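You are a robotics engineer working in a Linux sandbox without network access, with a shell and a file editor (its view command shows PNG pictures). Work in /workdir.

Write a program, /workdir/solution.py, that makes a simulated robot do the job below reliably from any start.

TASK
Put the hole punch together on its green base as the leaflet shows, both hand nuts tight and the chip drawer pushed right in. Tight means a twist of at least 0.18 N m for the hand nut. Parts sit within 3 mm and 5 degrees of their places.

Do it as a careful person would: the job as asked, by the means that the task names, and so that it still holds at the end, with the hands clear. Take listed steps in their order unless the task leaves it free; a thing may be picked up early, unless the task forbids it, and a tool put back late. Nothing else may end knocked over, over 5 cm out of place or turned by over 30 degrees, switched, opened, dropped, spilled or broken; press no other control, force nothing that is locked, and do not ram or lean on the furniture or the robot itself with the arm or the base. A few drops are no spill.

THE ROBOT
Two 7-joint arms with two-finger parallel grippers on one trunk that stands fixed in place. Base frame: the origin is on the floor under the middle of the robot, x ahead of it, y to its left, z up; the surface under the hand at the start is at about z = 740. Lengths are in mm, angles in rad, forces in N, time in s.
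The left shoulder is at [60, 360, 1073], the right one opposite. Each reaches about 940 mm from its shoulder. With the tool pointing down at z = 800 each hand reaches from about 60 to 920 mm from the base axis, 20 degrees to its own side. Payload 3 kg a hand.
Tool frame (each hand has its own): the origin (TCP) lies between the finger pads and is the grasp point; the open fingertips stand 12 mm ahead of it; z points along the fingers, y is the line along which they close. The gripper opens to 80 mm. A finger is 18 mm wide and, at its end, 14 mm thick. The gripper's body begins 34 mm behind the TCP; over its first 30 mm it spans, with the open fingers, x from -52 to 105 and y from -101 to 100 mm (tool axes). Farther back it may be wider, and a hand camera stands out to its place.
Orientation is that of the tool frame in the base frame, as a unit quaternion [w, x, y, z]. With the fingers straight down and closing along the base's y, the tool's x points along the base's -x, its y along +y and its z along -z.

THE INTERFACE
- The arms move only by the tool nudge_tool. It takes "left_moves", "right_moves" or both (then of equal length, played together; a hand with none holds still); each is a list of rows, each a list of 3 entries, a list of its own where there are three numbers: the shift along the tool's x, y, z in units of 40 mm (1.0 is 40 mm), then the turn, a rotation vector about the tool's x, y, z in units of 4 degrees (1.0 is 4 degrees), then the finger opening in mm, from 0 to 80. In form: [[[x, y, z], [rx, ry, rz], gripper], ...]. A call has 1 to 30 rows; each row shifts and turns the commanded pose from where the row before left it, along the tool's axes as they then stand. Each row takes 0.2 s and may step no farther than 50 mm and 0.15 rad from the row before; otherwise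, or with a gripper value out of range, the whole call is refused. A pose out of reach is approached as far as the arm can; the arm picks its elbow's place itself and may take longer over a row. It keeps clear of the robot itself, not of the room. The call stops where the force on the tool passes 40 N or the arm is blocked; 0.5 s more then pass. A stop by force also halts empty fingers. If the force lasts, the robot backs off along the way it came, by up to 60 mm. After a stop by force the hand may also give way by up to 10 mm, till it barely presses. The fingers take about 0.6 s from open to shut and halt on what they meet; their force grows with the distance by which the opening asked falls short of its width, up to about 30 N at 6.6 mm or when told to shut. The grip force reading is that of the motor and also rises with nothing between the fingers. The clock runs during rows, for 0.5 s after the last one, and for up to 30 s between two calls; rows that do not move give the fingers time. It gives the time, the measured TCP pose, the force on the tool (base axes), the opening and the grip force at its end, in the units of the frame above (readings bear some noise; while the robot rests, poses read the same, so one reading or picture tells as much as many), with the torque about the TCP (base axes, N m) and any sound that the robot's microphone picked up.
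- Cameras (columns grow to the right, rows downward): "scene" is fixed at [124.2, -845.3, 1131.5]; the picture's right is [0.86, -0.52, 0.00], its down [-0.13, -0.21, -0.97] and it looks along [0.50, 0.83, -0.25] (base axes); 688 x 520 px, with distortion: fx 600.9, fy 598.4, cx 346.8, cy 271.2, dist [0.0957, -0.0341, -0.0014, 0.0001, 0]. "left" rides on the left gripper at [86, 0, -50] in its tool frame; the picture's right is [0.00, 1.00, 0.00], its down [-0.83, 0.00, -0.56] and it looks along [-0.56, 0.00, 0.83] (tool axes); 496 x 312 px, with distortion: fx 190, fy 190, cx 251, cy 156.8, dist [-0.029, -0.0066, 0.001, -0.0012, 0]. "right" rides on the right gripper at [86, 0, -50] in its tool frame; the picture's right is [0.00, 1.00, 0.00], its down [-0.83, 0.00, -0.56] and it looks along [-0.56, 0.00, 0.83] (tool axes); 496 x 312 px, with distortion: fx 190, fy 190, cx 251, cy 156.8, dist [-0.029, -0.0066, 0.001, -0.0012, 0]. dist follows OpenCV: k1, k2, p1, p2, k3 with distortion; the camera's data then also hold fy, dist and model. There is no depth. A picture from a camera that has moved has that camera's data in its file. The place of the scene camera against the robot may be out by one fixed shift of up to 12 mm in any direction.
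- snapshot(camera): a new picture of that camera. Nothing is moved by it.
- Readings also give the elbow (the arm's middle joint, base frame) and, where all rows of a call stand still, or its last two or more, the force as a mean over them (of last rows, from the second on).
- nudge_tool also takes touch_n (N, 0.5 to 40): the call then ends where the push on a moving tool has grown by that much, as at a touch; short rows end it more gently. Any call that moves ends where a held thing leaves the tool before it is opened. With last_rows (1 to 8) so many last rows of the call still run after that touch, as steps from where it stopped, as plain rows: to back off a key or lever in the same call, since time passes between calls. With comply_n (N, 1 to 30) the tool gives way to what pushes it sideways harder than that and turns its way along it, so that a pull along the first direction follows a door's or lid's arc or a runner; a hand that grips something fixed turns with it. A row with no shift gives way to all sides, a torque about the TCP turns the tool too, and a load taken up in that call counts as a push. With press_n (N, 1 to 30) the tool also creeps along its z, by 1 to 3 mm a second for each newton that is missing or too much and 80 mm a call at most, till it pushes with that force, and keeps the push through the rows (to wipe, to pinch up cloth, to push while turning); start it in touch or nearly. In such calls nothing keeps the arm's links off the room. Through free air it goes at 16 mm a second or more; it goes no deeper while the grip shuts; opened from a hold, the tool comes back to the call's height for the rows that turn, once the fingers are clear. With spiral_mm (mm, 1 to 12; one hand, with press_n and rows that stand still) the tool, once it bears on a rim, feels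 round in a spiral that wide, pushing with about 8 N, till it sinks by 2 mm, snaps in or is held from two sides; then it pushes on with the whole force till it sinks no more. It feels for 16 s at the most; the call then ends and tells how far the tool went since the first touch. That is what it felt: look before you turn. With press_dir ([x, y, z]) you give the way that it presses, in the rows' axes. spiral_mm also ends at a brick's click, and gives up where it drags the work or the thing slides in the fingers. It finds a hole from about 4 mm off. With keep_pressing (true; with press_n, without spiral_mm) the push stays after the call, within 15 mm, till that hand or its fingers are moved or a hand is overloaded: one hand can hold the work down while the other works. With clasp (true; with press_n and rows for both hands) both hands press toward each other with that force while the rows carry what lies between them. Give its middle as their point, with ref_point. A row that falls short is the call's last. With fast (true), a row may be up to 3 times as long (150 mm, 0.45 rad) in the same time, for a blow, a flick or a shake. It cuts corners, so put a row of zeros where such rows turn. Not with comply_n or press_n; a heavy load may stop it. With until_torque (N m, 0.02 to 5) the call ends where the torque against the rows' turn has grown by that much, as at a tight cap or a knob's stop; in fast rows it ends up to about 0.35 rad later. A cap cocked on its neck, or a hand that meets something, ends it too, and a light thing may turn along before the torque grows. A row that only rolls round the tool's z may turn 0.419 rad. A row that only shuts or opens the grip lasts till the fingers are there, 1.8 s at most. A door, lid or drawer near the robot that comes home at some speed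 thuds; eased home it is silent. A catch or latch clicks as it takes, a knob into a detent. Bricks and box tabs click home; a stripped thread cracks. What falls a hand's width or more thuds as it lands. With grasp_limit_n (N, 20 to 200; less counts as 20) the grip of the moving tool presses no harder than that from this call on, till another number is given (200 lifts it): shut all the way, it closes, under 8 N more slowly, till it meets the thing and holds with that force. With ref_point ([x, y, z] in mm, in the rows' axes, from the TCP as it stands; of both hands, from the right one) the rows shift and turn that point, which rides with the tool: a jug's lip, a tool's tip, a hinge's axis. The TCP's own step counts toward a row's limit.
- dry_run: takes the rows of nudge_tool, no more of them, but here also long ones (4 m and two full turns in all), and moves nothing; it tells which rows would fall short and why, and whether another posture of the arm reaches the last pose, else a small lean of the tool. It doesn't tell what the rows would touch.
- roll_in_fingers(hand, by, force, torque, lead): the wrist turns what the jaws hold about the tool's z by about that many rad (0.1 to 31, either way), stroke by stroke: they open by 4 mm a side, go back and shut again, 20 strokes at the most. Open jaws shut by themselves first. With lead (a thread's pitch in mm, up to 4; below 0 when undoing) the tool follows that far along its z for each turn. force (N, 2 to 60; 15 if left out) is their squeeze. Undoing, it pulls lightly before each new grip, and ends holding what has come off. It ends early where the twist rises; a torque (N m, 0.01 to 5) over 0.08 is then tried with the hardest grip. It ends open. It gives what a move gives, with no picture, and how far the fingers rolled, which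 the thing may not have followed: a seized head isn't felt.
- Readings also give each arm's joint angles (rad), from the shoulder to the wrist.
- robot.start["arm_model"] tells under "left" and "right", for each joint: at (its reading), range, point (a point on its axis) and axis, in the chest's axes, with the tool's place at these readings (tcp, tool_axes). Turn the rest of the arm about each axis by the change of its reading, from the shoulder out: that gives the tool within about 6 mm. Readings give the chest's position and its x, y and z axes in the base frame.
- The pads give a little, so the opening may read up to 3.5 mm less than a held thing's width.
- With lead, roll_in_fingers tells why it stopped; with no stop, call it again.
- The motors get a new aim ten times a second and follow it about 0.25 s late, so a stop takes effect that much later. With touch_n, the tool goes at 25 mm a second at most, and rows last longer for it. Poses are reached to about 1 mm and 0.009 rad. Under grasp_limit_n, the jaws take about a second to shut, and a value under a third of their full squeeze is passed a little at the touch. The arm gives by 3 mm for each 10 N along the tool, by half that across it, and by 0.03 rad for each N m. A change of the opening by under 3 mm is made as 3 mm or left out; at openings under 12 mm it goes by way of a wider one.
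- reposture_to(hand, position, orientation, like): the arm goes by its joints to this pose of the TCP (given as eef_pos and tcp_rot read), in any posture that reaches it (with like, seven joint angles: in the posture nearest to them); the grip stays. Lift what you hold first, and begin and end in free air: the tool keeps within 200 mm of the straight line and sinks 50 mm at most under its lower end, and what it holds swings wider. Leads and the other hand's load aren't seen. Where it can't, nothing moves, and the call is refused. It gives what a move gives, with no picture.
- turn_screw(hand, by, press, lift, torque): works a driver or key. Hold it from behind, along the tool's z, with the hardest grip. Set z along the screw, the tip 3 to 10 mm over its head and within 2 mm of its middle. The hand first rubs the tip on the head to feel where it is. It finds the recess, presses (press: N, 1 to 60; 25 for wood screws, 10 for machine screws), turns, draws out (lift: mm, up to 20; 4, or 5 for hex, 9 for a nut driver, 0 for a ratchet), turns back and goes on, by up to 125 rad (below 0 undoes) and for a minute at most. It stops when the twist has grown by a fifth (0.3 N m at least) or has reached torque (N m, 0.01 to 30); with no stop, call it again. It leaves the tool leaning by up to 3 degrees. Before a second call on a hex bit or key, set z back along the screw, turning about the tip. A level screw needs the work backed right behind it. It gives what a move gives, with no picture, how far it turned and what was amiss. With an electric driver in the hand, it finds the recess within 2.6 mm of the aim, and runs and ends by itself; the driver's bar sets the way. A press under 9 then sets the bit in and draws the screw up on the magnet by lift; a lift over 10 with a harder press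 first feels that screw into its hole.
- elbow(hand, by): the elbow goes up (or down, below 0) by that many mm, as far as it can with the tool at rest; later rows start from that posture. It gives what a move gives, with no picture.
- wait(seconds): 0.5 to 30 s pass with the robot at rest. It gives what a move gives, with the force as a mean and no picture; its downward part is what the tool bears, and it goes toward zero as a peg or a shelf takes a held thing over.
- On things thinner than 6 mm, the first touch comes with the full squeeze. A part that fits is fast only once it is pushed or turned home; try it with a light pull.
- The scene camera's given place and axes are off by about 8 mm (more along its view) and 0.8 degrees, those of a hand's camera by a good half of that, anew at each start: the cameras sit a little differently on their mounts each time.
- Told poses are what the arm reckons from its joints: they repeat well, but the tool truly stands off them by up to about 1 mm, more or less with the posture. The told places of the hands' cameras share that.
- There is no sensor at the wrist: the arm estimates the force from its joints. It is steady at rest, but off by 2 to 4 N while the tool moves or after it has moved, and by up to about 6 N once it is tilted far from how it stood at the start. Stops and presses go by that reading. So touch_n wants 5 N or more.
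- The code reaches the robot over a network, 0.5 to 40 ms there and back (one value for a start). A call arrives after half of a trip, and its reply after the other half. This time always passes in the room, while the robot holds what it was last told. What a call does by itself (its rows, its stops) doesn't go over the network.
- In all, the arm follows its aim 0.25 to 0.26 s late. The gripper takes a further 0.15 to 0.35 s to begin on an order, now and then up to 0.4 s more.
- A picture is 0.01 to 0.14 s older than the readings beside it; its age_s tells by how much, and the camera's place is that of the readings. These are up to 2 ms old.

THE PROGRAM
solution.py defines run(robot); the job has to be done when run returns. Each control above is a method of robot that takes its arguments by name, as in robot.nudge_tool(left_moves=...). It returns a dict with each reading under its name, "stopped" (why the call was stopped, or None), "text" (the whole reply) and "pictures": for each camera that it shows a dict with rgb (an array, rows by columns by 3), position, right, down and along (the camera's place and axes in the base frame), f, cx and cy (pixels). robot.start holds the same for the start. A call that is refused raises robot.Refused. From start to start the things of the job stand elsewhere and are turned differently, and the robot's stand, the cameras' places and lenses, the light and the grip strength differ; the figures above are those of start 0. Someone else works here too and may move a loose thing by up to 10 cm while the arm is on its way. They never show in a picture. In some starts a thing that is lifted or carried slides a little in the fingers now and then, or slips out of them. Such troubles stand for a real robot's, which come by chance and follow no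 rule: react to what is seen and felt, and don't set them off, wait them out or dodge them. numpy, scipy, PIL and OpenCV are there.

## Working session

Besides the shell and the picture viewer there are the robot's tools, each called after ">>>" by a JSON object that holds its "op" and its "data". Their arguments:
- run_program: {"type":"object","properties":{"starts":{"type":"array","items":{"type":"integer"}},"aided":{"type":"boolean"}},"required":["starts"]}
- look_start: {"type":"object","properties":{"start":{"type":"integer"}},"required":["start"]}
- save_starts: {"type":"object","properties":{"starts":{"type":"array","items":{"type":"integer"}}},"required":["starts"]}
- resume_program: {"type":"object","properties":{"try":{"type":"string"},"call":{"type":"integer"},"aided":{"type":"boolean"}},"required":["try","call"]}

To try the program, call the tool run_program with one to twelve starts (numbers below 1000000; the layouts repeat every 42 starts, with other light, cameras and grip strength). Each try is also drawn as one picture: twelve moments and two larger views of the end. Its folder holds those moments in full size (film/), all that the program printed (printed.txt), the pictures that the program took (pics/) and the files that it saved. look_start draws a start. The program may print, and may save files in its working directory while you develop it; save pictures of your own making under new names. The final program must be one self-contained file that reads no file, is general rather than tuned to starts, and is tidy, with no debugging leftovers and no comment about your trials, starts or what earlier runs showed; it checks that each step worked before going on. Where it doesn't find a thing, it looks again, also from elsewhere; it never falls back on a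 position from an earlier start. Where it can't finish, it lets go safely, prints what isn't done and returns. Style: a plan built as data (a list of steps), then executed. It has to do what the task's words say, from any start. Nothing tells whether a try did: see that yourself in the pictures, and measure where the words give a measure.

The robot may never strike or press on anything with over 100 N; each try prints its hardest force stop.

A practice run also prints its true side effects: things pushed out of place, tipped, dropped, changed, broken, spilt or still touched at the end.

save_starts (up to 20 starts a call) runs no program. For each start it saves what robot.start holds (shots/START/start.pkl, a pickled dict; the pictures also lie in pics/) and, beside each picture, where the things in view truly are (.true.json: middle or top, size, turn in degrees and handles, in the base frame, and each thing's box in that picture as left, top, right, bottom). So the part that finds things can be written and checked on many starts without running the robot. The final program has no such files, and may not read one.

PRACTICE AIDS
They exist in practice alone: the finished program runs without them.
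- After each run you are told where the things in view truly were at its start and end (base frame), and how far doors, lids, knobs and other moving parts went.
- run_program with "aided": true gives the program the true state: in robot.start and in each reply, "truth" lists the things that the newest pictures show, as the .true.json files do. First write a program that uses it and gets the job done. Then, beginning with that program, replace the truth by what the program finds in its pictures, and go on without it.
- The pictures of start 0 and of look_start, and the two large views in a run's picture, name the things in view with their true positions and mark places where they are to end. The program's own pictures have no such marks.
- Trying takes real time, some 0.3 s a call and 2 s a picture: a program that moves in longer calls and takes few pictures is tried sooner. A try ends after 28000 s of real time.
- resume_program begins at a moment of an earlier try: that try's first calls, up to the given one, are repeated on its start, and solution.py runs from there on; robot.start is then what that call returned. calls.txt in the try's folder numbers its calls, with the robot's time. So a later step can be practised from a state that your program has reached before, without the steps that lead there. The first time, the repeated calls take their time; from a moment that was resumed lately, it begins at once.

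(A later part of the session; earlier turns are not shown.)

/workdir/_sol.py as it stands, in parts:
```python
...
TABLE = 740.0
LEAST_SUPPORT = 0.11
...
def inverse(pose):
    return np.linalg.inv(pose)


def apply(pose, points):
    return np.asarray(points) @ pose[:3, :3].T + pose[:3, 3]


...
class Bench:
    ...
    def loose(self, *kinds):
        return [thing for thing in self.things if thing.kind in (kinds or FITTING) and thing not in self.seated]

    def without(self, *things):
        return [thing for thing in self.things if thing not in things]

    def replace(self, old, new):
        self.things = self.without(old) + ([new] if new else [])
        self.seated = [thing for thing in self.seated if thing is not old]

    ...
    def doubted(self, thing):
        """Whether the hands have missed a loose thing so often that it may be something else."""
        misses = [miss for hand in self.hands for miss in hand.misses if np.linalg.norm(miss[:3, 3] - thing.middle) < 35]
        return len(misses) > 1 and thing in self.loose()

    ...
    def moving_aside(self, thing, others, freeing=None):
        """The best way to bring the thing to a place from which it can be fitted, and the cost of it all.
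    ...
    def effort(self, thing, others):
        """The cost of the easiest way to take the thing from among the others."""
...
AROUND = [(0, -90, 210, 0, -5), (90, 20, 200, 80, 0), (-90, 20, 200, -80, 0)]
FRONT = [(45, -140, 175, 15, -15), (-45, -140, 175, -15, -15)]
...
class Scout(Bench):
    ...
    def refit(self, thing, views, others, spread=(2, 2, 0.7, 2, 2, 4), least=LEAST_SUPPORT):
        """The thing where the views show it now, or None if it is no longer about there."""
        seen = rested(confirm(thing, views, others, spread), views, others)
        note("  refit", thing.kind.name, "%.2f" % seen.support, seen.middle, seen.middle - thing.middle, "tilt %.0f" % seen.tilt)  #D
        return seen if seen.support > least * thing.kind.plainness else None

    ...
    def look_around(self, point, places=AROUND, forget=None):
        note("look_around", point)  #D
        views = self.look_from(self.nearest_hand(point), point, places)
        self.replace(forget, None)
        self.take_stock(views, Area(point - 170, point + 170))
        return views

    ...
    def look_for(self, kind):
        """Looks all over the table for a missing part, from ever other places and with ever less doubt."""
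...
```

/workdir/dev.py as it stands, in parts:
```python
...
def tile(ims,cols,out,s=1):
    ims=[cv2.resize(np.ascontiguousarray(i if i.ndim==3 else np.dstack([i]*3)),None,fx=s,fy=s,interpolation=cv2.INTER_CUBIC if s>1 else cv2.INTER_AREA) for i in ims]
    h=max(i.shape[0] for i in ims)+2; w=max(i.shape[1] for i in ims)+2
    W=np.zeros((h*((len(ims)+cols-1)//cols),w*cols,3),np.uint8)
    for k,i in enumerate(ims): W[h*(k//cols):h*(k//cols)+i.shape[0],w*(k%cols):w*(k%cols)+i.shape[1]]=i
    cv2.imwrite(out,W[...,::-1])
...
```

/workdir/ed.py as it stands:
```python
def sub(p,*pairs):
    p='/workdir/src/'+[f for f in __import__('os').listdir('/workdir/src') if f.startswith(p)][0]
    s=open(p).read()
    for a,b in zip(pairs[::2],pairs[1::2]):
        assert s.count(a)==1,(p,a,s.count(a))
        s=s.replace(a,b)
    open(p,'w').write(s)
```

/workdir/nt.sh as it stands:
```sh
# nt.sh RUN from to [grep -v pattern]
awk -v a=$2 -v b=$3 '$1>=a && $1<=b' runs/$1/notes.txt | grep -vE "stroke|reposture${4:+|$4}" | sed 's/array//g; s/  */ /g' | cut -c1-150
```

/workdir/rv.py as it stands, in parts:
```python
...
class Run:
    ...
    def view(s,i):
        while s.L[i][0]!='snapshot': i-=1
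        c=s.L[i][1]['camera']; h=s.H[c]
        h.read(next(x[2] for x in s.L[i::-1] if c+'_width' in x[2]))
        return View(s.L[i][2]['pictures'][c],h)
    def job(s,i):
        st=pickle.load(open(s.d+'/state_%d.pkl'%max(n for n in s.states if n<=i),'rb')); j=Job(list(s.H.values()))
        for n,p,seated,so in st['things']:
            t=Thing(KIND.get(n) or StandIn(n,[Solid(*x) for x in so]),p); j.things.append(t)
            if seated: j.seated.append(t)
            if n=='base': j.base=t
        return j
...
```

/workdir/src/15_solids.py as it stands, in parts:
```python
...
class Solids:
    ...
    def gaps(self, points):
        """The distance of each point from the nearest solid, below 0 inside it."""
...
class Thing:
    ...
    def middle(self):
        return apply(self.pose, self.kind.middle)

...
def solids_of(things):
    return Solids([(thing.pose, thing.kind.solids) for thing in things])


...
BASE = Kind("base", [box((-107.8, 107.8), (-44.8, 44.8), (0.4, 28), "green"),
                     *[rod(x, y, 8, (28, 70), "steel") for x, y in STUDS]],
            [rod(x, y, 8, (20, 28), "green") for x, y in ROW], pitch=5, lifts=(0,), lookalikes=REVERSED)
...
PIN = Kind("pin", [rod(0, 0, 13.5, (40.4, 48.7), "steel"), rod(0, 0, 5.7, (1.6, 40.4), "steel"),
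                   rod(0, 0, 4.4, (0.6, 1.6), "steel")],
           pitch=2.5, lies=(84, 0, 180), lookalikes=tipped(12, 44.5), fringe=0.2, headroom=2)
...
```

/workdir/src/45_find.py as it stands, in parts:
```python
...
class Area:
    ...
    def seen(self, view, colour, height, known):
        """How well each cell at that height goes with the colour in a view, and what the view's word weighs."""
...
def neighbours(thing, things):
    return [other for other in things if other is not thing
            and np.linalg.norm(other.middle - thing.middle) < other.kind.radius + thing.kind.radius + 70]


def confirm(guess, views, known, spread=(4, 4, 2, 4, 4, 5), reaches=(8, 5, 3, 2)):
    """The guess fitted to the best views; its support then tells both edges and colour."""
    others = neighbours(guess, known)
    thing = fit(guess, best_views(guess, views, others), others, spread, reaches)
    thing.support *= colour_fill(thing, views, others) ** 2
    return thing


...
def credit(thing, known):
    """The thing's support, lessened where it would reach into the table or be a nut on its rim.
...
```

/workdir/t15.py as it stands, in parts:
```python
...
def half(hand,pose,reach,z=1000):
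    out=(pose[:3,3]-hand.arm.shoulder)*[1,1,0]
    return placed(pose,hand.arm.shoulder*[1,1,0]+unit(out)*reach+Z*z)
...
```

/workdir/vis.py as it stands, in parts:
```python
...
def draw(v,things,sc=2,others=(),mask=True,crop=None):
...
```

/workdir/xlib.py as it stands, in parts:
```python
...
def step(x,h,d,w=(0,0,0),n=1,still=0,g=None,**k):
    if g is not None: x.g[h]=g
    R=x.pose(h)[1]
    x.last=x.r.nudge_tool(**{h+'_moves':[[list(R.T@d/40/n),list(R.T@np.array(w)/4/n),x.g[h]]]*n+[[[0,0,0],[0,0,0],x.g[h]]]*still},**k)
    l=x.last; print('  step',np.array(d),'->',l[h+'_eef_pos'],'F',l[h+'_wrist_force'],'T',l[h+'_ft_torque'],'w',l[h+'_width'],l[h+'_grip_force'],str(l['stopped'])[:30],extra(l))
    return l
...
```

>>> {"op": "run_program", "data": {"starts": [193,194,195,196,197,198,199,200,201,202]}}

```text
start 193: the program ran to its end; ended at 1141 s after 500 calls; force stops 0; side effects: none; picture: runs/051_start193/film.png
truly, at the start (base frame, mm): die plate middle [518.0, 102.0, 751.0], turned 10.0 degrees; guide block middle [725.0, 245.0, 779.0], turned -37.0 degrees; brass spacer middle [564.0, -311.0, 758.0], turned -90.0 degrees; brass spacer middle [608.0, -311.0, 758.0], turned -90.0 degrees; return spring middle [441.0, -130.0, 753.0], turned 34.0 degrees; punch pin middle [782.0, -410.0, 745.0], turned 165.0 degrees; return spring middle [772.0, -195.0, 753.0], turned 163.0 degrees; punch pin middle [478.0, -65.0, 745.0], turned 48.0 degrees; return spring middle [861.0, -337.0, 753.0], turned 147.0 degrees; punch pin middle [675.0, 89.0, 745.0], turned -130.0 degrees; return spring middle [527.0, -237.0, 746.0], turned 89.0 degrees; punch pin middle [506.0, 22.0, 745.0], turned 107.0 degrees; press bar middle [735.0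, -68.0, 759.0], turned 90.0 degrees; chip drawer middle [637.0, -488.0, 748.0], turned -4.0 degrees; hand nut middle [568.0, -358.0, 748.0], turned 70.0 degrees; hand nut middle [729.0, -294.0, 752.0], turned -95.0 degrees
truly, at the end (base frame, mm): die plate middle [630.0, -49.0, 771.0], turned -90.0 degrees; guide block middle [631.0, -50.0, 814.0], turned -90.0 degrees; return spring middle [620.0, -66.0, 806.0], turned -39.0 degrees; punch pin middle [620.0, -98.0, 803.0], turned 144.0 degrees; return spring middle [621.0, -34.0, 806.0], turned -154.0 degrees; punch pin middle [620.0, -66.0, 803.0], turned 28.0 degrees; return spring middle [621.0, -2.0, 806.0], turned -123.0 degrees; punch pin middle [621.0, -34.0, 803.0], turned 180.0 degrees; return spring middle [620.0, -98.0, 806.0], turned -112.0 degrees; punch pin middle [621.0, -1.0, 803.0], turned 73.0 degrees; press bar middle [627.0, -49.0, 847.0], turned -90.0 degrees; chip drawer middle [608.0, -50.0, 750.0], turned -90.0 degrees; hand nut middle [642.0, 28.0, 805.0], turned 72.0 degrees; hand nut middle [642.0, -128.0, 805.0], turned -66.0 degrees; brass letter middle [535.0, 405.0, 760.0], turned -88.0 degrees; brass letter middle [535.0, 345.0, 760.0], turned -90.0 degrees

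start 194: the program ran to its end; ended at 1076 s after 491 calls; force stops 0; side effects: none; picture: runs/051_start194/film.png
truly, at the start (base frame, mm): die plate middle [574.0, 218.0, 751.0], turned 24.0 degrees; guide block middle [486.0, 267.0, 783.0], turned -168.0 degrees; brass spacer middle [514.0, -261.0, 758.0], turned -90.0 degrees; brass spacer middle [558.0, -261.0, 758.0], turned -90.0 degrees; return spring middle [702.0, -370.0, 753.0], turned -152.0 degrees; punch pin middle [507.0, 61.0, 745.0], turned 172.0 degrees; return spring middle [727.0, -47.0, 753.0], turned -42.0 degrees; punch pin middle [430.0, -241.0, 745.0], turned 18.0 degrees; return spring middle [399.0, -165.0, 753.0], turned -66.0 degrees; punch pin middle [673.0, -104.0, 745.0], turned -52.0 degrees; return spring middle [497.0, -362.0, 753.0], turned -15.0 degrees; punch pin middle [726.0, -189.0, 745.0], turned -22.0 degrees; press bar middle [663.0, 15.0, 759.0], turned -88.0 degrees; chip drawer middle [603.0, -365.0, 748.0], turned 2.0 degrees; hand nut middle [602.0, -261.0, 756.0], turned -90.0 degrees; hand nut middle [793.0, -271.0, 748.0], turned 70.0 degrees
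truly, at the end (base frame, mm): die plate middle [580.0, 0.0, 771.0], turned -90.0 degrees; guide block middle [580.0, 0.0, 814.0], turned -90.0 degrees; return spring middle [570.0, -17.0, 806.0], turned 178.0 degrees; punch pin middle [570.0, -16.0, 803.0], turned -104.0 degrees; return spring middle [570.0, 16.0, 806.0], turned -70.0 degrees; punch pin middle [570.0, 16.0, 803.0], turned 175.0 degrees; return spring middle [570.0, 48.0, 806.0], turned -158.0 degrees; punch pin middle [570.0, 48.0, 803.0], turned -15.0 degrees; return spring middle [570.0, -48.0, 806.0], turned 41.0 degrees; punch pin middle [571.0, -48.0, 803.0], turned -166.0 degrees; press bar middle [577.0, 0.0, 847.0], turned -90.0 degrees; chip drawer middle [558.0, 0.0, 750.0], turned -90.0 degrees; hand nut middle [592.0, 78.0, 805.0], turned -134.0 degrees; hand nut middle [592.0, -78.0, 805.0], turned 2.0 degrees; brass letter middle [485.0, 455.0, 760.0], turned -88.0 degrees; brass letter middle [485.0, 395.0, 760.0], turned -90.0 degrees

start 195: the program ran to its end; ended at 1131 s after 487 calls; force stops 0; side effects: none; picture: runs/051_start195/film.png
truly, at the start (base frame, mm): die plate middle [589.0, 257.0, 751.0], turned 0.0 degrees; guide block middle [593.0, 383.0, 780.0], turned 158.0 degrees; brass spacer middle [514.0, -161.0, 758.0], turned -90.0 degrees; brass spacer middle [558.0, -161.0, 758.0], turned -90.0 degrees; return spring middle [671.0, 2.0, 753.0], turned -80.0 degrees; punch pin middle [387.0, 51.0, 745.0], turned -134.0 degrees; return spring middle [666.0, -36.0, 753.0], turned -126.0 degrees; punch pin middle [529.0, 162.0, 745.0], turned -172.0 degrees; return spring middle [587.0, -214.0, 753.0], turned 105.0 degrees; punch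 pin middle [707.0, -170.0, 745.0], turned -171.0 degrees; return spring middle [488.0, 6.0, 753.0], turned -61.0 degrees; punch pin middle [445.0, 121.0, 745.0], turned -69.0 degrees; press bar middle [676.0, 117.0, 759.0], turned -80.0 degrees; chip drawer middle [486.0, -316.0, 748.0], turned -148.0 degrees; hand nut middle [602.0, -161.0, 756.0], turned -90.0 degrees; hand nut middle [637.0, -284.0, 748.0], turned -109.0 degrees
truly, at the end (base frame, mm): die plate middle [580.0, 99.0, 771.0], turned -90.0 degrees; guide block middle [580.0, 100.0, 814.0], turned -90.0 degrees; return spring middle [570.0, 116.0, 806.0], turned -21.0 degrees; punch pin middle [570.0, 52.0, 803.0], turned 164.0 degrees; return spring middle [570.0, 84.0, 806.0], turned 144.0 degrees; punch pin middle [570.0, 147.0, 803.0], turned -74.0 degrees; return spring middle [570.0, 52.0, 806.0], turned -13.0 degrees; punch pin middle [570.0, 116.0, 803.0], turned 180.0 degrees; return spring middle [570.0, 147.0, 806.0], turned 97.0 degrees; punch pin middle [570.0, 84.0, 803.0], turned 15.0 degrees; press bar middle [577.0, 100.0, 847.0], turned -90.0 degrees; chip drawer middle [558.0, 100.0, 750.0], turned -90.0 degrees; hand nut middle [592.0, 22.0, 805.0], turned -112.0 degrees; hand nut middle [592.0, 178.0, 805.0], turned -140.0 degrees; brass letter middle [485.0, 495.0, 760.0], turned -90.0 degrees; brass letter middle [485.0, 555.0, 760.0], turned -88.0 degrees

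start 196: the program ran to its end; ended at 1772 s after 795 calls; force stops 0; side effects: none; picture: runs/051_start196/film.png
truly, at the start (base frame, mm): die plate middle [574.0, 252.0, 751.0], turned 1.0 degrees; guide block middle [521.0, 333.0, 783.0], turned 7.0 degrees; brass spacer middle [562.0, -220.0, 758.0], turned -89.0 degrees; brass spacer middle [606.0, -219.0, 758.0], turned -89.0 degrees; return spring middle [666.0, -72.0, 753.0], turned 11.0 degrees; punch pin middle [467.0, -220.0, 745.0], turned 8.0 degrees; return spring middle [528.0, 20.0, 753.0], turned 64.0 degrees; punch pin middle [514.0, -34.0, 745.0], turned -143.0 degrees; return spring middle [422.0, 0.0, 753.0], turned -64.0 degrees; punch pin middle [548.0, -87.0, 745.0], turned 91.0 degrees; return spring middle [573.0, 45.0, 753.0], turned 111.0 degrees; punch pin middle [705.0, -39.0, 745.0], turned -88.0 degrees; press bar middle [736.0, 180.0, 759.0], turned -115.0 degrees; chip drawer middle [609.0, -372.0, 748.0], turned -73.0 degrees; hand nut middle [650.0, -218.0, 756.0], turned -89.0 degrees; hand nut middle [738.0, -293.0, 748.0], turned 163.0 degrees
truly, at the end (base frame, mm): die plate middle [630.0, 51.0, 771.0], turned -90.0 degrees; guide block middle [630.0, 50.0, 814.0], turned -90.0 degrees; brass spacer middle [642.0, -28.0, 776.0], turned -57.0 degrees; return spring middle [620.0, 35.0, 806.0], turned 86.0 degrees; punch pin middle [467.0, -220.0, 745.0], turned 8.0 degrees; return spring middle [514.0, 35.0, 746.0], turned 31.0 degrees; punch pin middle [514.0, -34.0, 745.0], turned -143.0 degrees; return spring middle [620.0, 66.0, 806.0], turned 68.0 degrees; punch pin middle [548.0, -87.0, 745.0], turned 91.0 degrees; return spring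 middle [400.0, 123.0, 746.0], turned 89.0 degrees; punch pin middle [381.0, -51.0, 745.0], turned -121.0 degrees; press bar middle [736.0, 180.0, 759.0], turned -115.0 degrees; chip drawer middle [609.0, -372.0, 748.0], turned -73.0 degrees; hand nut middle [642.0, 128.0, 805.0], turned -136.0 degrees; hand nut middle [642.0, -28.0, 805.0], turned 175.0 degrees; brass letter middle [535.0, 505.0, 760.0], turned -88.0 degrees
Not done, because a spring would not go in: stand a spring in each counterbore; put a pin through each spring; slip the press bar over the posts; start the chip drawer in its slot; push the chip drawer right in

start 197: the program ran to its end; ended at 1155 s after 531 calls; force stops 0; side effects: none; picture: runs/051_start197/film.png
truly, at the start (base frame, mm): die plate middle [403.0, 125.0, 751.0], turned -31.0 degrees; guide block middle [451.0, 252.0, 779.0], turned -19.0 degrees; brass spacer middle [566.0, -298.0, 758.0], turned -86.0 degrees; brass spacer middle [610.0, -295.0, 758.0], turned -86.0 degrees; return spring middle [499.0, -75.0, 753.0], turned -60.0 degrees; punch pin middle [643.0, -169.0, 745.0], turned 81.0 degrees; return spring middle [586.0, -403.0, 753.0], turned -43.0 degrees; punch pin middle [653.0, -382.0, 745.0], turned 7.0 degrees; return spring middle [476.0, -220.0, 753.0], turned 93.0 degrees; punch pin middle [606.0, 80.0, 745.0], turned -108.0 degrees; return spring middle [384.0, -40.0, 753.0], turned 58.0 degrees; punch pin middle [436.0, -64.0, 745.0], turned -89.0 degrees; press bar middle [667.0, -36.0, 759.0], turned -98.0 degrees; chip drawer middle [453.0, -444.0, 748.0], turned 72.0 degrees; hand nut middle [654.0, -292.0, 756.0], turned -86.0 degrees; hand nut middle [716.0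, -292.0, 756.0], turned 28.0 degrees
truly, at the end (base frame, mm): die plate middle [580.0, -50.0, 771.0], turned -90.0 degrees; guide block middle [580.0, -50.0, 814.0], turned -90.0 degrees; brass spacer middle [592.0, 28.0, 776.0], turned -72.0 degrees; return spring middle [570.0, -67.0, 806.0], turned -92.0 degrees; punch pin middle [570.0, -2.0, 803.0], turned -170.0 degrees; return spring middle [570.0, -35.0, 806.0], turned 0.0 degrees; punch pin middle [570.0, -35.0, 803.0], turned -165.0 degrees; return spring middle [570.0, -98.0, 806.0], turned 135.0 degrees; punch pin middle [571.0, -98.0, 803.0], turned 120.0 degrees; return spring middle [571.0, -3.0, 806.0], turned -134.0 degrees; punch pin middle [570.0, -67.0, 803.0], turned 0.0 degrees; press bar middle [577.0, -51.0, 847.0], turned -90.0 degrees; chip drawer middle [558.0, -51.0, 750.0], turned -90.0 degrees; hand nut middle [592.0, -128.0, 805.0], turned -69.0 degrees; hand nut middle [592.0, 28.0, 805.0], turned 22.0 degrees; brass letter middle [485.0, 345.0, 760.0], turned -90.0 degrees

start 198: the program ran to its end; ended at 1115 s after 515 calls; force stops 0; side effects: none; picture: runs/051_start198/film.png
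truly, at the start (base frame, mm): die plate middle [640.0, 243.0, 751.0], turned -9.0 degrees; guide block middle [652.0, 318.0, 783.0], turned -9.0 degrees; brass spacer middle [514.0, -211.0, 758.0], turned -90.0 degrees; brass spacer middle [558.0, -211.0, 758.0], turned -90.0 degrees; return spring middle [656.0, -362.0, 753.0], turned 162.0 degrees; punch pin middle [440.0, -189.0, 745.0], turned -27.0 degrees; return spring middle [431.0, -6.0, 753.0], turned 157.0 degrees; punch pin middle [506.0, 169.0, 745.0], turned 20.0 degrees; return spring middle [543.0, -147.0, 761.0], turned 139.0 degrees; punch pin middle [713.0, -337.0, 745.0], turned 110.0 degrees; return spring middle [647.0, -61.0, 753.0], turned -23.0 degrees; punch pin middle [403.0, 49.0, 745.0], turned -116.0 degrees; press bar middle [678.0, 52.0, 759.0], turned -117.0 degrees; chip drawer middle [543.0, -318.0, 748.0], turned 99.0 degrees; hand nut middle [602.0, -211.0, 756.0], turned -90.0 degrees; hand nut middle [637.0, -281.0, 748.0], turned 65.0 degrees
truly, at the end (base frame, mm): die plate middle [580.0, 50.0, 771.0], turned -90.0 degrees; guide block middle [580.0, 49.0, 814.0], turned -90.0 degrees; return spring middle [570.0, 2.0, 806.0], turned -127.0 degrees; punch pin middle [570.0, 2.0, 803.0], turned -165.0 degrees; return spring middle [570.0, 65.0, 806.0], turned -142.0 degrees; punch pin middle [570.0, 65.0, 803.0], turned 152.0 degrees; return spring middle [570.0, 97.0, 806.0], turned -10.0 degrees; punch pin middle [570.0, 34.0, 803.0], turned 17.0 degrees; return spring middle [570.0, 34.0, 806.0], turned 158.0 degrees; punch pin middle [570.0, 98.0, 803.0], turned -15.0 degrees; press bar middle [577.0, 50.0, 847.0], turned -90.0 degrees; chip drawer middle [558.0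, 50.0, 750.0], turned -90.0 degrees; hand nut middle [592.0, -28.0, 805.0], turned -75.0 degrees; hand nut middle [592.0, 128.0, 805.0], turned -161.0 degrees; brass letter middle [485.0, 505.0, 760.0], turned -88.0 degrees; brass letter middle [485.0, 445.0, 760.0], turned -90.0 degrees

start 199: the program ran to its end; ended at 1104 s after 506 calls; force stops 0; side effects: none; picture: runs/051_start199/film.png
truly, at the start (base frame, mm): die plate middle [573.0, 108.0, 751.0], turned 11.0 degrees; guide block middle [576.0, 278.0, 775.0], turned -178.0 degrees; brass spacer middle [514.0, -311.0, 758.0], turned -90.0 degrees; brass spacer middle [558.0, -311.0, 758.0], turned -90.0 degrees; return spring middle [471.0, -10.0, 753.0], turned 36.0 degrees; punch pin middle [713.0, -163.0, 745.0], turned -9.0 degrees; return spring middle [419.0, -82.0, 753.0], turned 92.0 degrees; punch pin middle [400.0, -203.0, 745.0], turned 35.0 degrees; return spring middle [705.0, -271.0, 753.0], turned -154.0 degrees; punch pin middle [703.0, 81.0, 745.0], turned 134.0 degrees; return spring middle [484.0, -95.0, 753.0], turned 35.0 degrees; punch pin middle [665.0, -147.0, 745.0], turned -42.0 degrees; press bar middle [662.0, -48.0, 759.0], turned -85.0 degrees; chip drawer middle [368.0, -383.0, 748.0], turned 15.0 degrees; hand nut middle [670.0, -421.0, 748.0], turned -32.0 degrees; hand nut middle [702.0, -334.0, 748.0], turned -107.0 degrees
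truly, at the end (base frame, mm): die plate middle [580.0, -50.0, 771.0], turned -90.0 degrees; guide block middle [580.0, -50.0, 814.0], turned -90.0 degrees; brass spacer middle [592.0, 28.0, 776.0], turned -59.0 degrees; return spring middle [570.0, -34.0, 806.0], turned -20.0 degrees; punch pin middle [570.0, -66.0, 803.0], turned 31.0 degrees; return spring middle [570.0, -2.0, 806.0], turned 80.0 degrees; punch pin middle [570.0, -34.0, 803.0], turned 150.0 degrees; return spring middle [569.0, -66.0, 806.0], turned 58.0 degrees; punch pin middle [570.0, -98.0, 803.0], turned 134.0 degrees; return spring middle [570.0, -98.0, 806.0], turned 61.0 degrees; punch pin middle [570.0, -2.0, 803.0], turned 33.0 degrees; press bar middle [577.0, -51.0, 847.0], turned -90.0 degrees; chip drawer middle [558.0, -50.0, 750.0], turned -90.0 degrees; hand nut middle [592.0, -128.0, 805.0], turned -71.0 degrees; hand nut middle [592.0, 28.0, 805.0], turned -78.0 degrees; brass letter middle [485.0, 405.0, 760.0], turned -88.0 degrees

start 200: the program ran to its end; ended at 1120 s after 512 calls; force stops 0; side effects: none; picture: runs/051_start200/film.png
truly, at the start (base frame, mm): die plate middle [548.0, 342.0, 751.0], turned 15.0 degrees; guide block middle [600.0, 442.0, 782.0], turned -163.0 degrees; brass spacer middle [514.0, -91.0, 758.0], turned -89.0 degrees; brass spacer middle [558.0, -91.0, 758.0], turned -89.0 degrees; return spring middle [464.0, 69.0, 753.0], turned 122.0 degrees; punch pin middle [741.0, -162.0, 745.0], turned -27.0 degrees; return spring middle [702.0, 119.0, 753.0], turned 80.0 degrees; punch pin middle [482.0, 270.0, 745.0], turned 74.0 degrees; return spring middle [523.0, -33.0, 761.0], turned -151.0 degrees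; punch pin middle [370.0, 107.0, 745.0], turned 110.0 degrees; return spring middle [426.0, 73.0, 753.0], turned 11.0 degrees; punch pin middle [720.0, -31.0, 745.0], turned 166.0 degrees; press bar middle [700.0, 215.0, 759.0], turned -96.0 degrees; chip drawer middle [400.0, -275.0, 748.0], turned 76.0 degrees; hand nut middle [611.0, -209.0, 748.0], turned -8.0 degrees; hand nut middle [731.0, -101.0, 748.0], turned 89.0 degrees
truly, at the end (base frame, mm): die plate middle [580.0, 150.0, 771.0], turned -90.0 degrees; guide block middle [580.0, 151.0, 814.0], turned -90.0 degrees; return spring middle [570.0, 198.0, 806.0], turned -95.0 degrees; punch pin middle [570.0, 102.0, 803.0], turned -86.0 degrees; return spring middle [570.0, 166.0, 806.0], turned 98.0 degrees; punch pin middle [571.0, 166.0, 803.0], turned 180.0 degrees; return spring middle [570.0, 134.0, 806.0], turned -124.0 degrees; punch pin middle [571.0, 134.0, 803.0], turned 21.0 degrees; return spring middle [570.0, 102.0, 806.0], turned 109.0 degrees; punch pin middle [570.0, 198.0, 803.0], turned 15.0 degrees; press bar middle [577.0, 151.0, 847.0], turned -90.0 degrees; chip drawer middle [558.0, 150.0, 750.0], turned -90.0 degrees; hand nut middle [592.0, 228.0, 805.0], turned 10.0 degrees; hand nut middle [592.0, 72.0, 805.0], turned -141.0 degrees; slat rest middle [538.0, 378.0, 744.0], turned 15.0 degrees; brass letter middle [592.0, 545.0, 760.0], turned -85.0 degrees

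start 201: the program ran to its end; ended at 1157 s after 506 calls; force stops 0; side effects: none; picture: runs/051_start201/film.png
truly, at the start (base frame, mm): die plate middle [580.0, 175.0, 751.0], turned 2.0 degrees; guide block middle [479.0, 282.0, 779.0], turned -153.0 degrees; brass spacer middle [496.0, -280.0, 758.0], turned -88.0 degrees; brass spacer middle [540.0, -279.0, 758.0], turned -88.0 degrees; return spring middle [509.0, -104.0, 753.0], turned -92.0 degrees; punch pin middle [463.0, -352.0, 745.0], turned -96.0 degrees; return spring middle [672.0, -91.0, 753.0], turned -147.0 degrees; punch pin middle [725.0, -386.0, 745.0], turned 172.0 degrees; return spring middle [481.0, -5.0, 753.0], turned 44.0 degrees; punch pin middle [641.0, -133.0, 745.0], turned 90.0 degrees; return spring middle [457.0, -237.0, 746.0], turned 93.0 degrees; punch pin middle [454.0, 47.0, 745.0], turned 50.0 degrees; press bar middle [685.0, 29.0, 759.0], turned -110.0 degrees; chip drawer middle [503.0, -464.0, 748.0], turned 69.0 degrees; hand nut middle [589.0, -306.0, 754.0], turned -167.0 degrees; hand nut middle [732.0, -266.0, 748.0], turned -15.0 degrees
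truly, at the end (base frame, mm): die plate middle [580.0, 0.0, 771.0], turned -90.0 degrees; guide block middle [581.0, 0.0, 814.0], turned -90.0 degrees; return spring middle [570.0, -48.0, 806.0], turned -49.0 degrees; punch pin middle [570.0, 48.0, 803.0], turned -15.0 degrees; return spring middle [570.0, 16.0, 806.0], turned 151.0 degrees; punch pin middle [570.0, 16.0, 803.0], turned -166.0 degrees; return spring middle [570.0, -16.0, 806.0], turned 103.0 degrees; punch pin middle [570.0, -48.0, 803.0], turned -166.0 degrees; return spring middle [570.0, 48.0, 806.0], turned 53.0 degrees; punch pin middle [570.0, -16.0, 803.0], turned -45.0 degrees; press bar middle [578.0, 0.0, 847.0], turned -90.0 degrees; chip drawer middle [558.0, 0.0, 750.0], turned -90.0 degrees; hand nut middle [592.0, 78.0, 805.0], turned 131.0 degrees; hand nut middle [592.0, -78.0, 805.0], turned -42.0 degrees; brass letter middle [485.0, 455.0, 760.0], turned -88.0 degrees; brass letter middle [485.0, 395.0, 760.0], turned -90.0 degrees

start 202: the program ran to its end; ended at 1203 s after 534 calls; force stops 0; side effects: none; picture: runs/051_start202/film.png
truly, at the start (base frame, mm): die plate middle [582.0, 230.0, 751.0], turned -3.0 degrees; guide block middle [546.0, 359.0, 780.0], turned -169.0 degrees; brass spacer middle [475.0, -203.0, 758.0], turned -89.0 degrees; brass spacer middle [519.0, -202.0, 758.0], turned -89.0 degrees; return spring middle [691.0, 90.0, 753.0], turned 130.0 degrees; punch pin middle [552.0, 167.0, 745.0], turned 85.0 degrees; return spring middle [477.0, 57.0, 753.0], turned 149.0 degrees; punch pin middle [663.0, -118.0, 745.0], turned 179.0 degrees; return spring middle [729.0, -250.0, 753.0], turned -180.0 degrees;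 punch pin middle [702.0, -140.0, 745.0], turned 36.0 degrees; return spring middle [643.0, -114.0, 746.0], turned 98.0 degrees; punch pin middle [542.0, -262.0, 745.0], turned -73.0 degrees; press bar middle [722.0, -7.0, 759.0], turned -67.0 degrees; chip drawer middle [599.0, -380.0, 748.0], turned -165.0 degrees; hand nut middle [563.0, -201.0, 756.0], turned -89.0 degrees; hand nut middle [610.0, -200.0, 756.0], turned -89.0 degrees
truly, at the end (base frame, mm): die plate middle [630.0, 50.0, 771.0], turned -90.0 degrees; guide block middle [630.0, 49.0, 814.0], turned -90.0 degrees; return spring middle [620.0, 2.0, 806.0], turned 26.0 degrees; punch pin middle [620.0, 33.0, 803.0], turned 14.0 degrees; return spring middle [620.0, 34.0, 806.0], turned 133.0 degrees; punch pin middle [620.0, 98.0, 803.0], turned 15.0 degrees; return spring middle [620.0, 66.0, 806.0], turned 105.0 degrees; punch pin middle [620.0, 66.0, 803.0], turned 127.0 degrees; return spring middle [620.0, 97.0, 806.0], turned 22.0 degrees; punch pin middle [620.0, 2.0, 803.0], turned 165.0 degrees; press bar middle [626.0, 49.0, 847.0], turned -90.0 degrees; chip drawer middle [608.0, 50.0, 750.0], turned -90.0 degrees; hand nut middle [642.0, 128.0, 805.0], turned -170.0 degrees; hand nut middle [642.0, -28.0, 805.0], turned -106.0 degrees; brass letter middle [535.0, 505.0, 760.0], turned -88.0 degrees; brass letter middle [535.0, 445.0, 760.0], turned -90.0 degrees
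```

```bash
cd /workdir && sh nt.sh 051_start196 300 800 "off |correction|twist|travel True|at grip|stuck|in hand" | grep -vE "refit (pin|chip|press)" | head -90 | cut -c1-135
```

```text
308 sits hand nut 0.21 [641.6 -28.4 803.7] [-0.4 -0.5 -1.3] tilt 1
308 STEP stand a spring in each counterbore
308 MOVE spring fit left [527.8 20.4 752.9] -> [620. 34.1 793. ] w 12 24.0 24.0 cost 0 0 0
311 refit spring 0.65 [527.5 20.7 752.9] [-0.3 0.3 0.1] tilt 0
314 width 10.6 [ 0.5 -0.6 0.1]
320 insert 8.0 of 8.0 [ 0.1 0.3 -8. ] [-0.6 -0.3 0.1] 
323 sits spring 0.62 [620.2 35. 806.2] [0.2 0.9 0.2] tilt 0
327 sits spring 0.67 [620.7 34.2 806.1] [0.8 0.1 0.1] tilt 0
327 MOVE spring fit left [421.7 0.5 752.9] -> [620. 66.1 793. ] w 12 24.0 24.0 cost 0 0 0
329 refit spring 0.61 [421.7 0.6 752.9] [-0. 0.1 0. ] tilt 0
332 width 10.6 [0.5 0. 0.8]
338 insert 8.4 of 8.0 [ 0. 0. -8.4] [1.1 0.2 0. ] 
341 sits spring 0.32 [621. 66.3 805.5] [ 1. 0.2 -0.5] tilt 0
345 sits spring 0.70 [620.6 34.1 806.2] [0.6 0.1 0.2] tilt 0
345 sits spring 0.74 [620.7 66.3 806.1] [0.7 0.3 0.1] tilt 0
345 MOVE spring fit right [481. 74.7 752.9] -> [620. 2.1 793. ] w 12 24.0 24.0 cost 3 0 1
349 refit spring 0.62 [481. 74.5 752.9] [-0. -0.1 -0. ] tilt 0
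352 width 10.5 [ 0.2 -0.1 0.7]
354 SOUND heard: thud
354 LOST spring [513.3 58.2 876.4] 0.0 stopped in row 9 (right hand): the held thing left the tool; the commanded pose 
354 travel False stopped in row 9 (right hand): the held thing left the tool; the commanded pose is now the measured one [513.3 58.2 87
355 look_around [513.4 57.8 918.5]
361 refit spring 0.47 [456.9 -74.4 752.9] [ 0.2 -0.1 0. ] tilt 0
361 sits spring 0.00 [620. 98.3 805.6] [-0. 0.2 -0.4] tilt 0
361 sits spring 0.00 [619.9 2.1 806.1] [-0.1 0. 0.1] tilt 0
361 found spring 1 (0, 8) (([439., 83., 746.]), 0.52)
361 found pin 1 (0, 8) (([547., -87., 745.]), 0.07)
361 found pin 1 (28, 34, 57) (([599., 77., 825.]), 0.14)
365 sits spring 0.68 [620.1 34.2 806.7] [0.1 0.1 0.7] tilt 0
365 sits spring 0.73 [619.9 66.2 806.4] [-0.1 0.1 0.4] tilt 1
365 MOVE spring lift left [620. 66.1 806. ] -> [430. 0.1 739.9] w 12 24.0 24.0 cost 3 1 0
367 refit spring 0.69 [620.4 66.3 806.3] [0.5 0.3 0.3] tilt 1
370 width 10.4 [ 1. -0.2 0.5]
376 refit spring 0.65 [429.7 -0.4 752.9] [ 0.2 -0.4 -0.7] tilt 0
376 MOVE spring fit right [620. 34.1 806. ] -> [505. 50.1 739.9] w 12 24.0 24.0 cost 0 0 0
380 refit spring 0.50 [621.1 34.1 805.7] [ 1.1 -0. -0.3] tilt 1
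383 width 11.1 [ 0.3 -1. 0.8]
389 refit spring 0.51 [505.9 49.8 752.9] [ 0.5 -0.2 -0.4] tilt 0
389 MOVE spring fit right [505.9 49.8 752.9] -> [620. 34.1 793. ] w 12 24.0 24.0 cost 0 0 0
391 refit spring 0.40 [504.9 50.1 752.9] [-1. 0.3 0. ] tilt 0
394 width 11.1 [0. 0.4 0.9]
400 insert 8.0 of 8.0 [ 0.3 0.1 -8. ] [-0.9 -0.1 0.3] 
403 sits spring 0.41 [619.8 34.3 805.6] [-0.1 0.2 -0.4] tilt 0
409 sits spring 0.68 [619.5 34.1 806.3] [-0.4 -0. 0.3] tilt 0
409 MOVE spring fit right [620. 34.1 806. ] -> [505. 50.1 739.9] w 12 24.0 24.0 cost 0 0 0
413 refit spring 0.43 [620.1 34.3 805.8] [ 0.1 0.2 -0.2] tilt 0
416 width 11.1 [-0.3 -0.2 0.8]
422 refit spring 0.53 [504.9 50.3 752.9] [ 0.1 0.3 -1.1] tilt 0
422 MOVE spring fit right [504.9 50.3 752.9] -> [620. 34.1 793. ] w 12 24.0 24.0 cost 0 0 0
424 refit spring 0.47 [504.3 50.6 752.9] [-0.6 0.3 -0. ] tilt 0
427 width 11.1 [0.2 0.8 1. ]
433 insert 7.6 of 8.0 [ 0.5 -0.1 -7.6] [ 1.1 -1.6 0.8] 
436 sits spring 0.40 [619.8 35. 805.9] [-0.2 0.9 -0.1] tilt 1
444 sits spring 0.66 [619.3 35.1 806.4] [-0.7 1. 0.4] tilt 1
444 MOVE spring fit right [620. 34.1 806. ] -> [505. 50.1 739.9] w 12 24.0 24.0 cost 0 0 0
448 refit spring 0.43 [620.4 35.1 805.9] [ 0.5 1. -0.1] tilt 1
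451 width 10.8 [ 0.4 -1.2 0.7]
457 refit spring 0.54 [505. 50.1 752.9] [-0.6 0.2 -0.2] tilt 0
457 MOVE spring fit right [505. 50.1 752.9] -> [620. 34.1 793. ] w 12 24.0 24.0 cost 0 0 0
459 refit spring 0.50 [505. 50.1 752.9] [ 0. 0. -0.] tilt 0
462 width 10.5 [-0.5 0.5 1. ]
469 insert 6.6 of 8.0 [ 0.3 -0.2 -6.6] [ 0.3 -0.5 0.9] 
472 sits spring 0.56 [620. 34.5 805.2] [ 0. 0.4 -0.8] tilt 0
478 sits spring 0.70 [619.5 34.4 806.5] [-0.4 0.3 0.5] tilt 0
478 MOVE spring fit right [620. 34.1 806. ] -> [505. 50.1 739.9] w 12 24.0 24.0 cost 0 0 0
482 refit spring 0.38 [620.2 34.8 806. ] [ 0.3 0.7 -0. ] tilt 0
485 width 10.5 [-0.6 -0.2 0.8]
491 refit spring 0.46 [504.6 50.1 752.9] [-0.2 -0.2 -0.3] tilt 0
491 MOVE spring fit right [504.6 50.1 752.9] -> [620. 34.1 793. ] w 12 24.0 24.0 cost 0 0 0
493 refit spring 0.47 [504.3 50.3 752.9] [-0.3 0.2 -0. ] tilt 0
496 width 10.5 [-0.9 -0.4 0.5]
502 insert 7.8 of 8.0 [ 0.8 0. -7.8] [ 2.1 -1.4 0.1] 
505 sits spring 0.28 [619.9 34.2 806. ] [-0.1 0.1 0. ] tilt 0
513 sits spring 0.68 [619.5 34.1 806.1] [-0.5 0. 0.1] tilt 1
513 MOVE spring fit right [620. 34.1 806. ] -> [505. 50.1 739.9] w 12 24.0 24.0 cost 0 0 0
517 refit spring 0.37 [620.3 34.1 806. ] [ 0.3 0. -0. ] tilt 1
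520 width 10.5 [ 0. -1.1 0.4]
526 refit spring 0.45 [503.8 50.4 752.9] [-1. 0.5 -0.3] tilt 0
526 MOVE spring fit right [503.8 50.4 752.9] -> [620. 34.1 793. ] w 12 24.0 24.0 cost 0 0 0
528 refit spring 0.36 [504. 50.2 752.9] [ 0.2 -0.2 0. ] tilt 0
531 width 10.5 [-0.4 0.6 1.1]
537 insert 7.7 of 8.0 [-0.1 -0.1 -7.7] [-0.3 -0.8 1.5] 
540 sits spring 0.30 [620. 34.9 805.5] [-0. 0.8 -0.5] tilt 0
546 sits spring 0.66 [619.6 35.1 806. ] [-0.3 1. -0. ] tilt 0
546 MOVE spring fit right [620. 34.1 806. ] -> [505. 50.1 739.9] w 12 24.0 24.0 cost 0 0 0
550 refit spring 0.48 [620. 35.1 805.8] [ 0.1 1. -0.2] tilt 0
553 width 10.5 [-0.4 -0.2 -0.7]
559 refit spring 0.49 [504. 50.5 752.9] [-0.5 -0. -0.5] tilt 0
559 MOVE spring fit right [504. 50.5 752.9] -> [620. 34.1 793. ] w 12 24.0 24.0 cost 0 0 0
561 refit spring 0.49 [504. 50.6 752.9] [-0. 0.1 0. ] tilt 0
```

```bash
cd /workdir && export OMP_NUM_THREADS=1 OPENBLAS_NUM_THREADS=1 && sh nt.sh 051_start196 361 361 | grep "refit pin"; cat > t30.py <<'E'
from rv import *
r=Run('051_start196'); j=r.job(365)
V=[r.view(i) for i in range(355,362) if r.L[i][0]=='snapshot']
f=[t for t in j.loose(PIN) if t.middle[2]>800][0]; known=j.without(f)
print(f.middle,f.tilt,apply(f.pose,np.array([[0,0,0],[0,0,49.]])))
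for o in neighbours(f,known): print(o.kind.name,solids_of([o]).gaps(apply(f.pose,PIN.points)).min().round(1))
g=confirm(f,V,known); print(g.support,credit(g,known))
V2=[r.view(i) for i in range(362,366) if r.L[i][0]=='snapshot']; g2=confirm(f,V2,known); print('front views',g2.support)
real=[t for t in r.job(345).loose(PIN) if abs(t.middle[0]-548)<9][0]
ims=[draw(v,[f],4,known,False,300) for v in V+V2[:1]]+[draw(v,[real],4,known,False,300) for v in V]
dev.tile(ims,4,'v/a.png')
E
python t30.py
```

```text
361 refit pin 0.07 [547.3 -86.5 745.3] [-0.8 -0.7 0.1] tilt 84
361 refit pin 0.15 [514. -34.4 745.3] [ 0.3 -0. -0. ] tilt 84
[598.76  76.89 824.95] 174.61518943989344 [[596.46  77.17 849.5 ]
 [601.02  76.61 800.71]]
base 32.4
leaflet 212.2
die plate 27.5
spacer 53.9
guide block 4.6
hand nut 45.1
spring 34.2
spring 9.4
0.16405467562242837 0.15738516310880626
front views 0.07058004338972827
```

View /workdir/v/a.png

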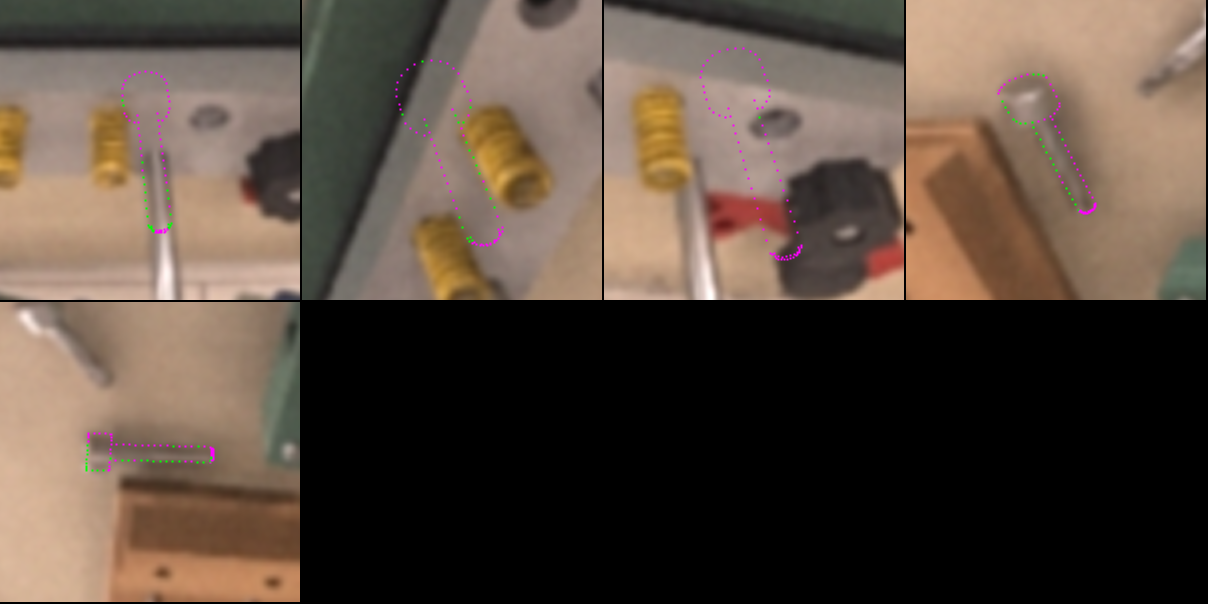

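```bash
cd /workdir && export OMP_NUM_THREADS=1 OPENBLAS_NUM_THREADS=1 && python - <<'E'
from ed import sub
sub('45','''    That of a pin is also lessened on its tip with nothing to lean on, among edges of its own colour and at clutter.
''','''    That of a pin is also lessened where it could not stand, among edges of its own colour and at clutter.
''',
'''    propped = thing.tilt > 45 or solids_of([other for other in known if other not in alike]).gaps(points).min() < 4
''','''    foot = points[points[:, 2] < points[:, 2].min() + 3].mean(axis=0)
    borne = 45 < thing.tilt < 135 or min(foot[2] - TABLE, *solids_of(known).gaps(foot[None])) < 6
    propped = thing.tilt > 45 or solids_of([other for other in known if other not in alike]).gaps(points).min() < 4
''',
'''(1 if propped else 0.3)''','''(1 if borne and propped else 0.3)''')
sub('60','''    def next_move(self, step):
        """What to move next for this step. Parts that have fallen on the punch go first."""
        strays = [thing for thing in self.loose() if not self.doubted(thing)
                  and (np.abs(apply(inverse(self.base.pose), thing.middle)[:2]) < BASE.solids[0].half[:2]).all()]
        clearing''','''    def strays(self):
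        """The loose parts that have fallen on the punch."""
        return [thing for thing in self.loose() if not self.doubted(thing)
                and (np.abs(apply(inverse(self.base.pose), thing.middle)[:2]) < BASE.solids[0].half[:2]).all()]

    def next_move(self, step):
        """What to move next for this step. Strays go first."""
        strays = self.strays()
        clearing''',
'''stray.support < LEAST_SUPPORT or self.effort(stray, self.without(stray, *row)) == 99:''',
'''stray.support < LEAST_SUPPORT or not self.moving_aside(stray, self.without(stray, *row))[1]:''')
sub('70','''                self.replace(thing, self.refit(thing, views, self.without(thing), least=0.7 * least))
''','''                seen = self.refit(thing, views, self.without(thing), least=0.3 * least)
                faint = seen and seen.support < 0.7 * least * thing.kind.plainness
                self.replace(thing, Thing(thing.kind, thing.pose, seen.support) if faint else seen)
''')
sub('80','''            if all(map(self.doubted, self.loose(step.kind))):
                self.look_for(step.kind)
''','''            if self.strays():
                self.look_around(self.strays()[0].middle, FRONT + AROUND)
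            if all(map(self.doubted, self.loose(step.kind))):
                self.look_for(step.kind)
''',
'''                for part in self.loose(step.kind):
                    self.look_for_a_way''','''                for part in dict.fromkeys(self.strays() + self.loose(step.kind)):
                    self.look_for_a_way''')
E
python t30.py | tail -2; grep -n "^LEAST" src/*.py; ls runs/051_start196 | grep state | tr '\n' ' '
```

```text
0.16405467562242837 0.047215548932641876
front views 0.07058004338972827
src/00_head.py:20:LEAST_SUPPORT = 0.11
state_0.pkl state_124.pkl state_141.pkl state_152.pkl state_167.pkl state_179.pkl state_308.pkl state_327.pkl state_34.pkl state_345.pkl state_365.pkl state_376.pkl state_389.pkl state_409.pkl state_422.pkl state_444.pkl state_457.pkl state_478.pkl state_49.pkl state_491.pkl state_513.pkl state_526.pkl state_546.pkl state_559.pkl state_581.pkl state_596.pkl state_612.pkl state_623.pkl state_639.pkl state_650.pkl state_675.pkl state_701.pkl state_72.pkl state_724.pkl state_746.pkl state_760.pkl state_777.pkl state_86.pkl 
```

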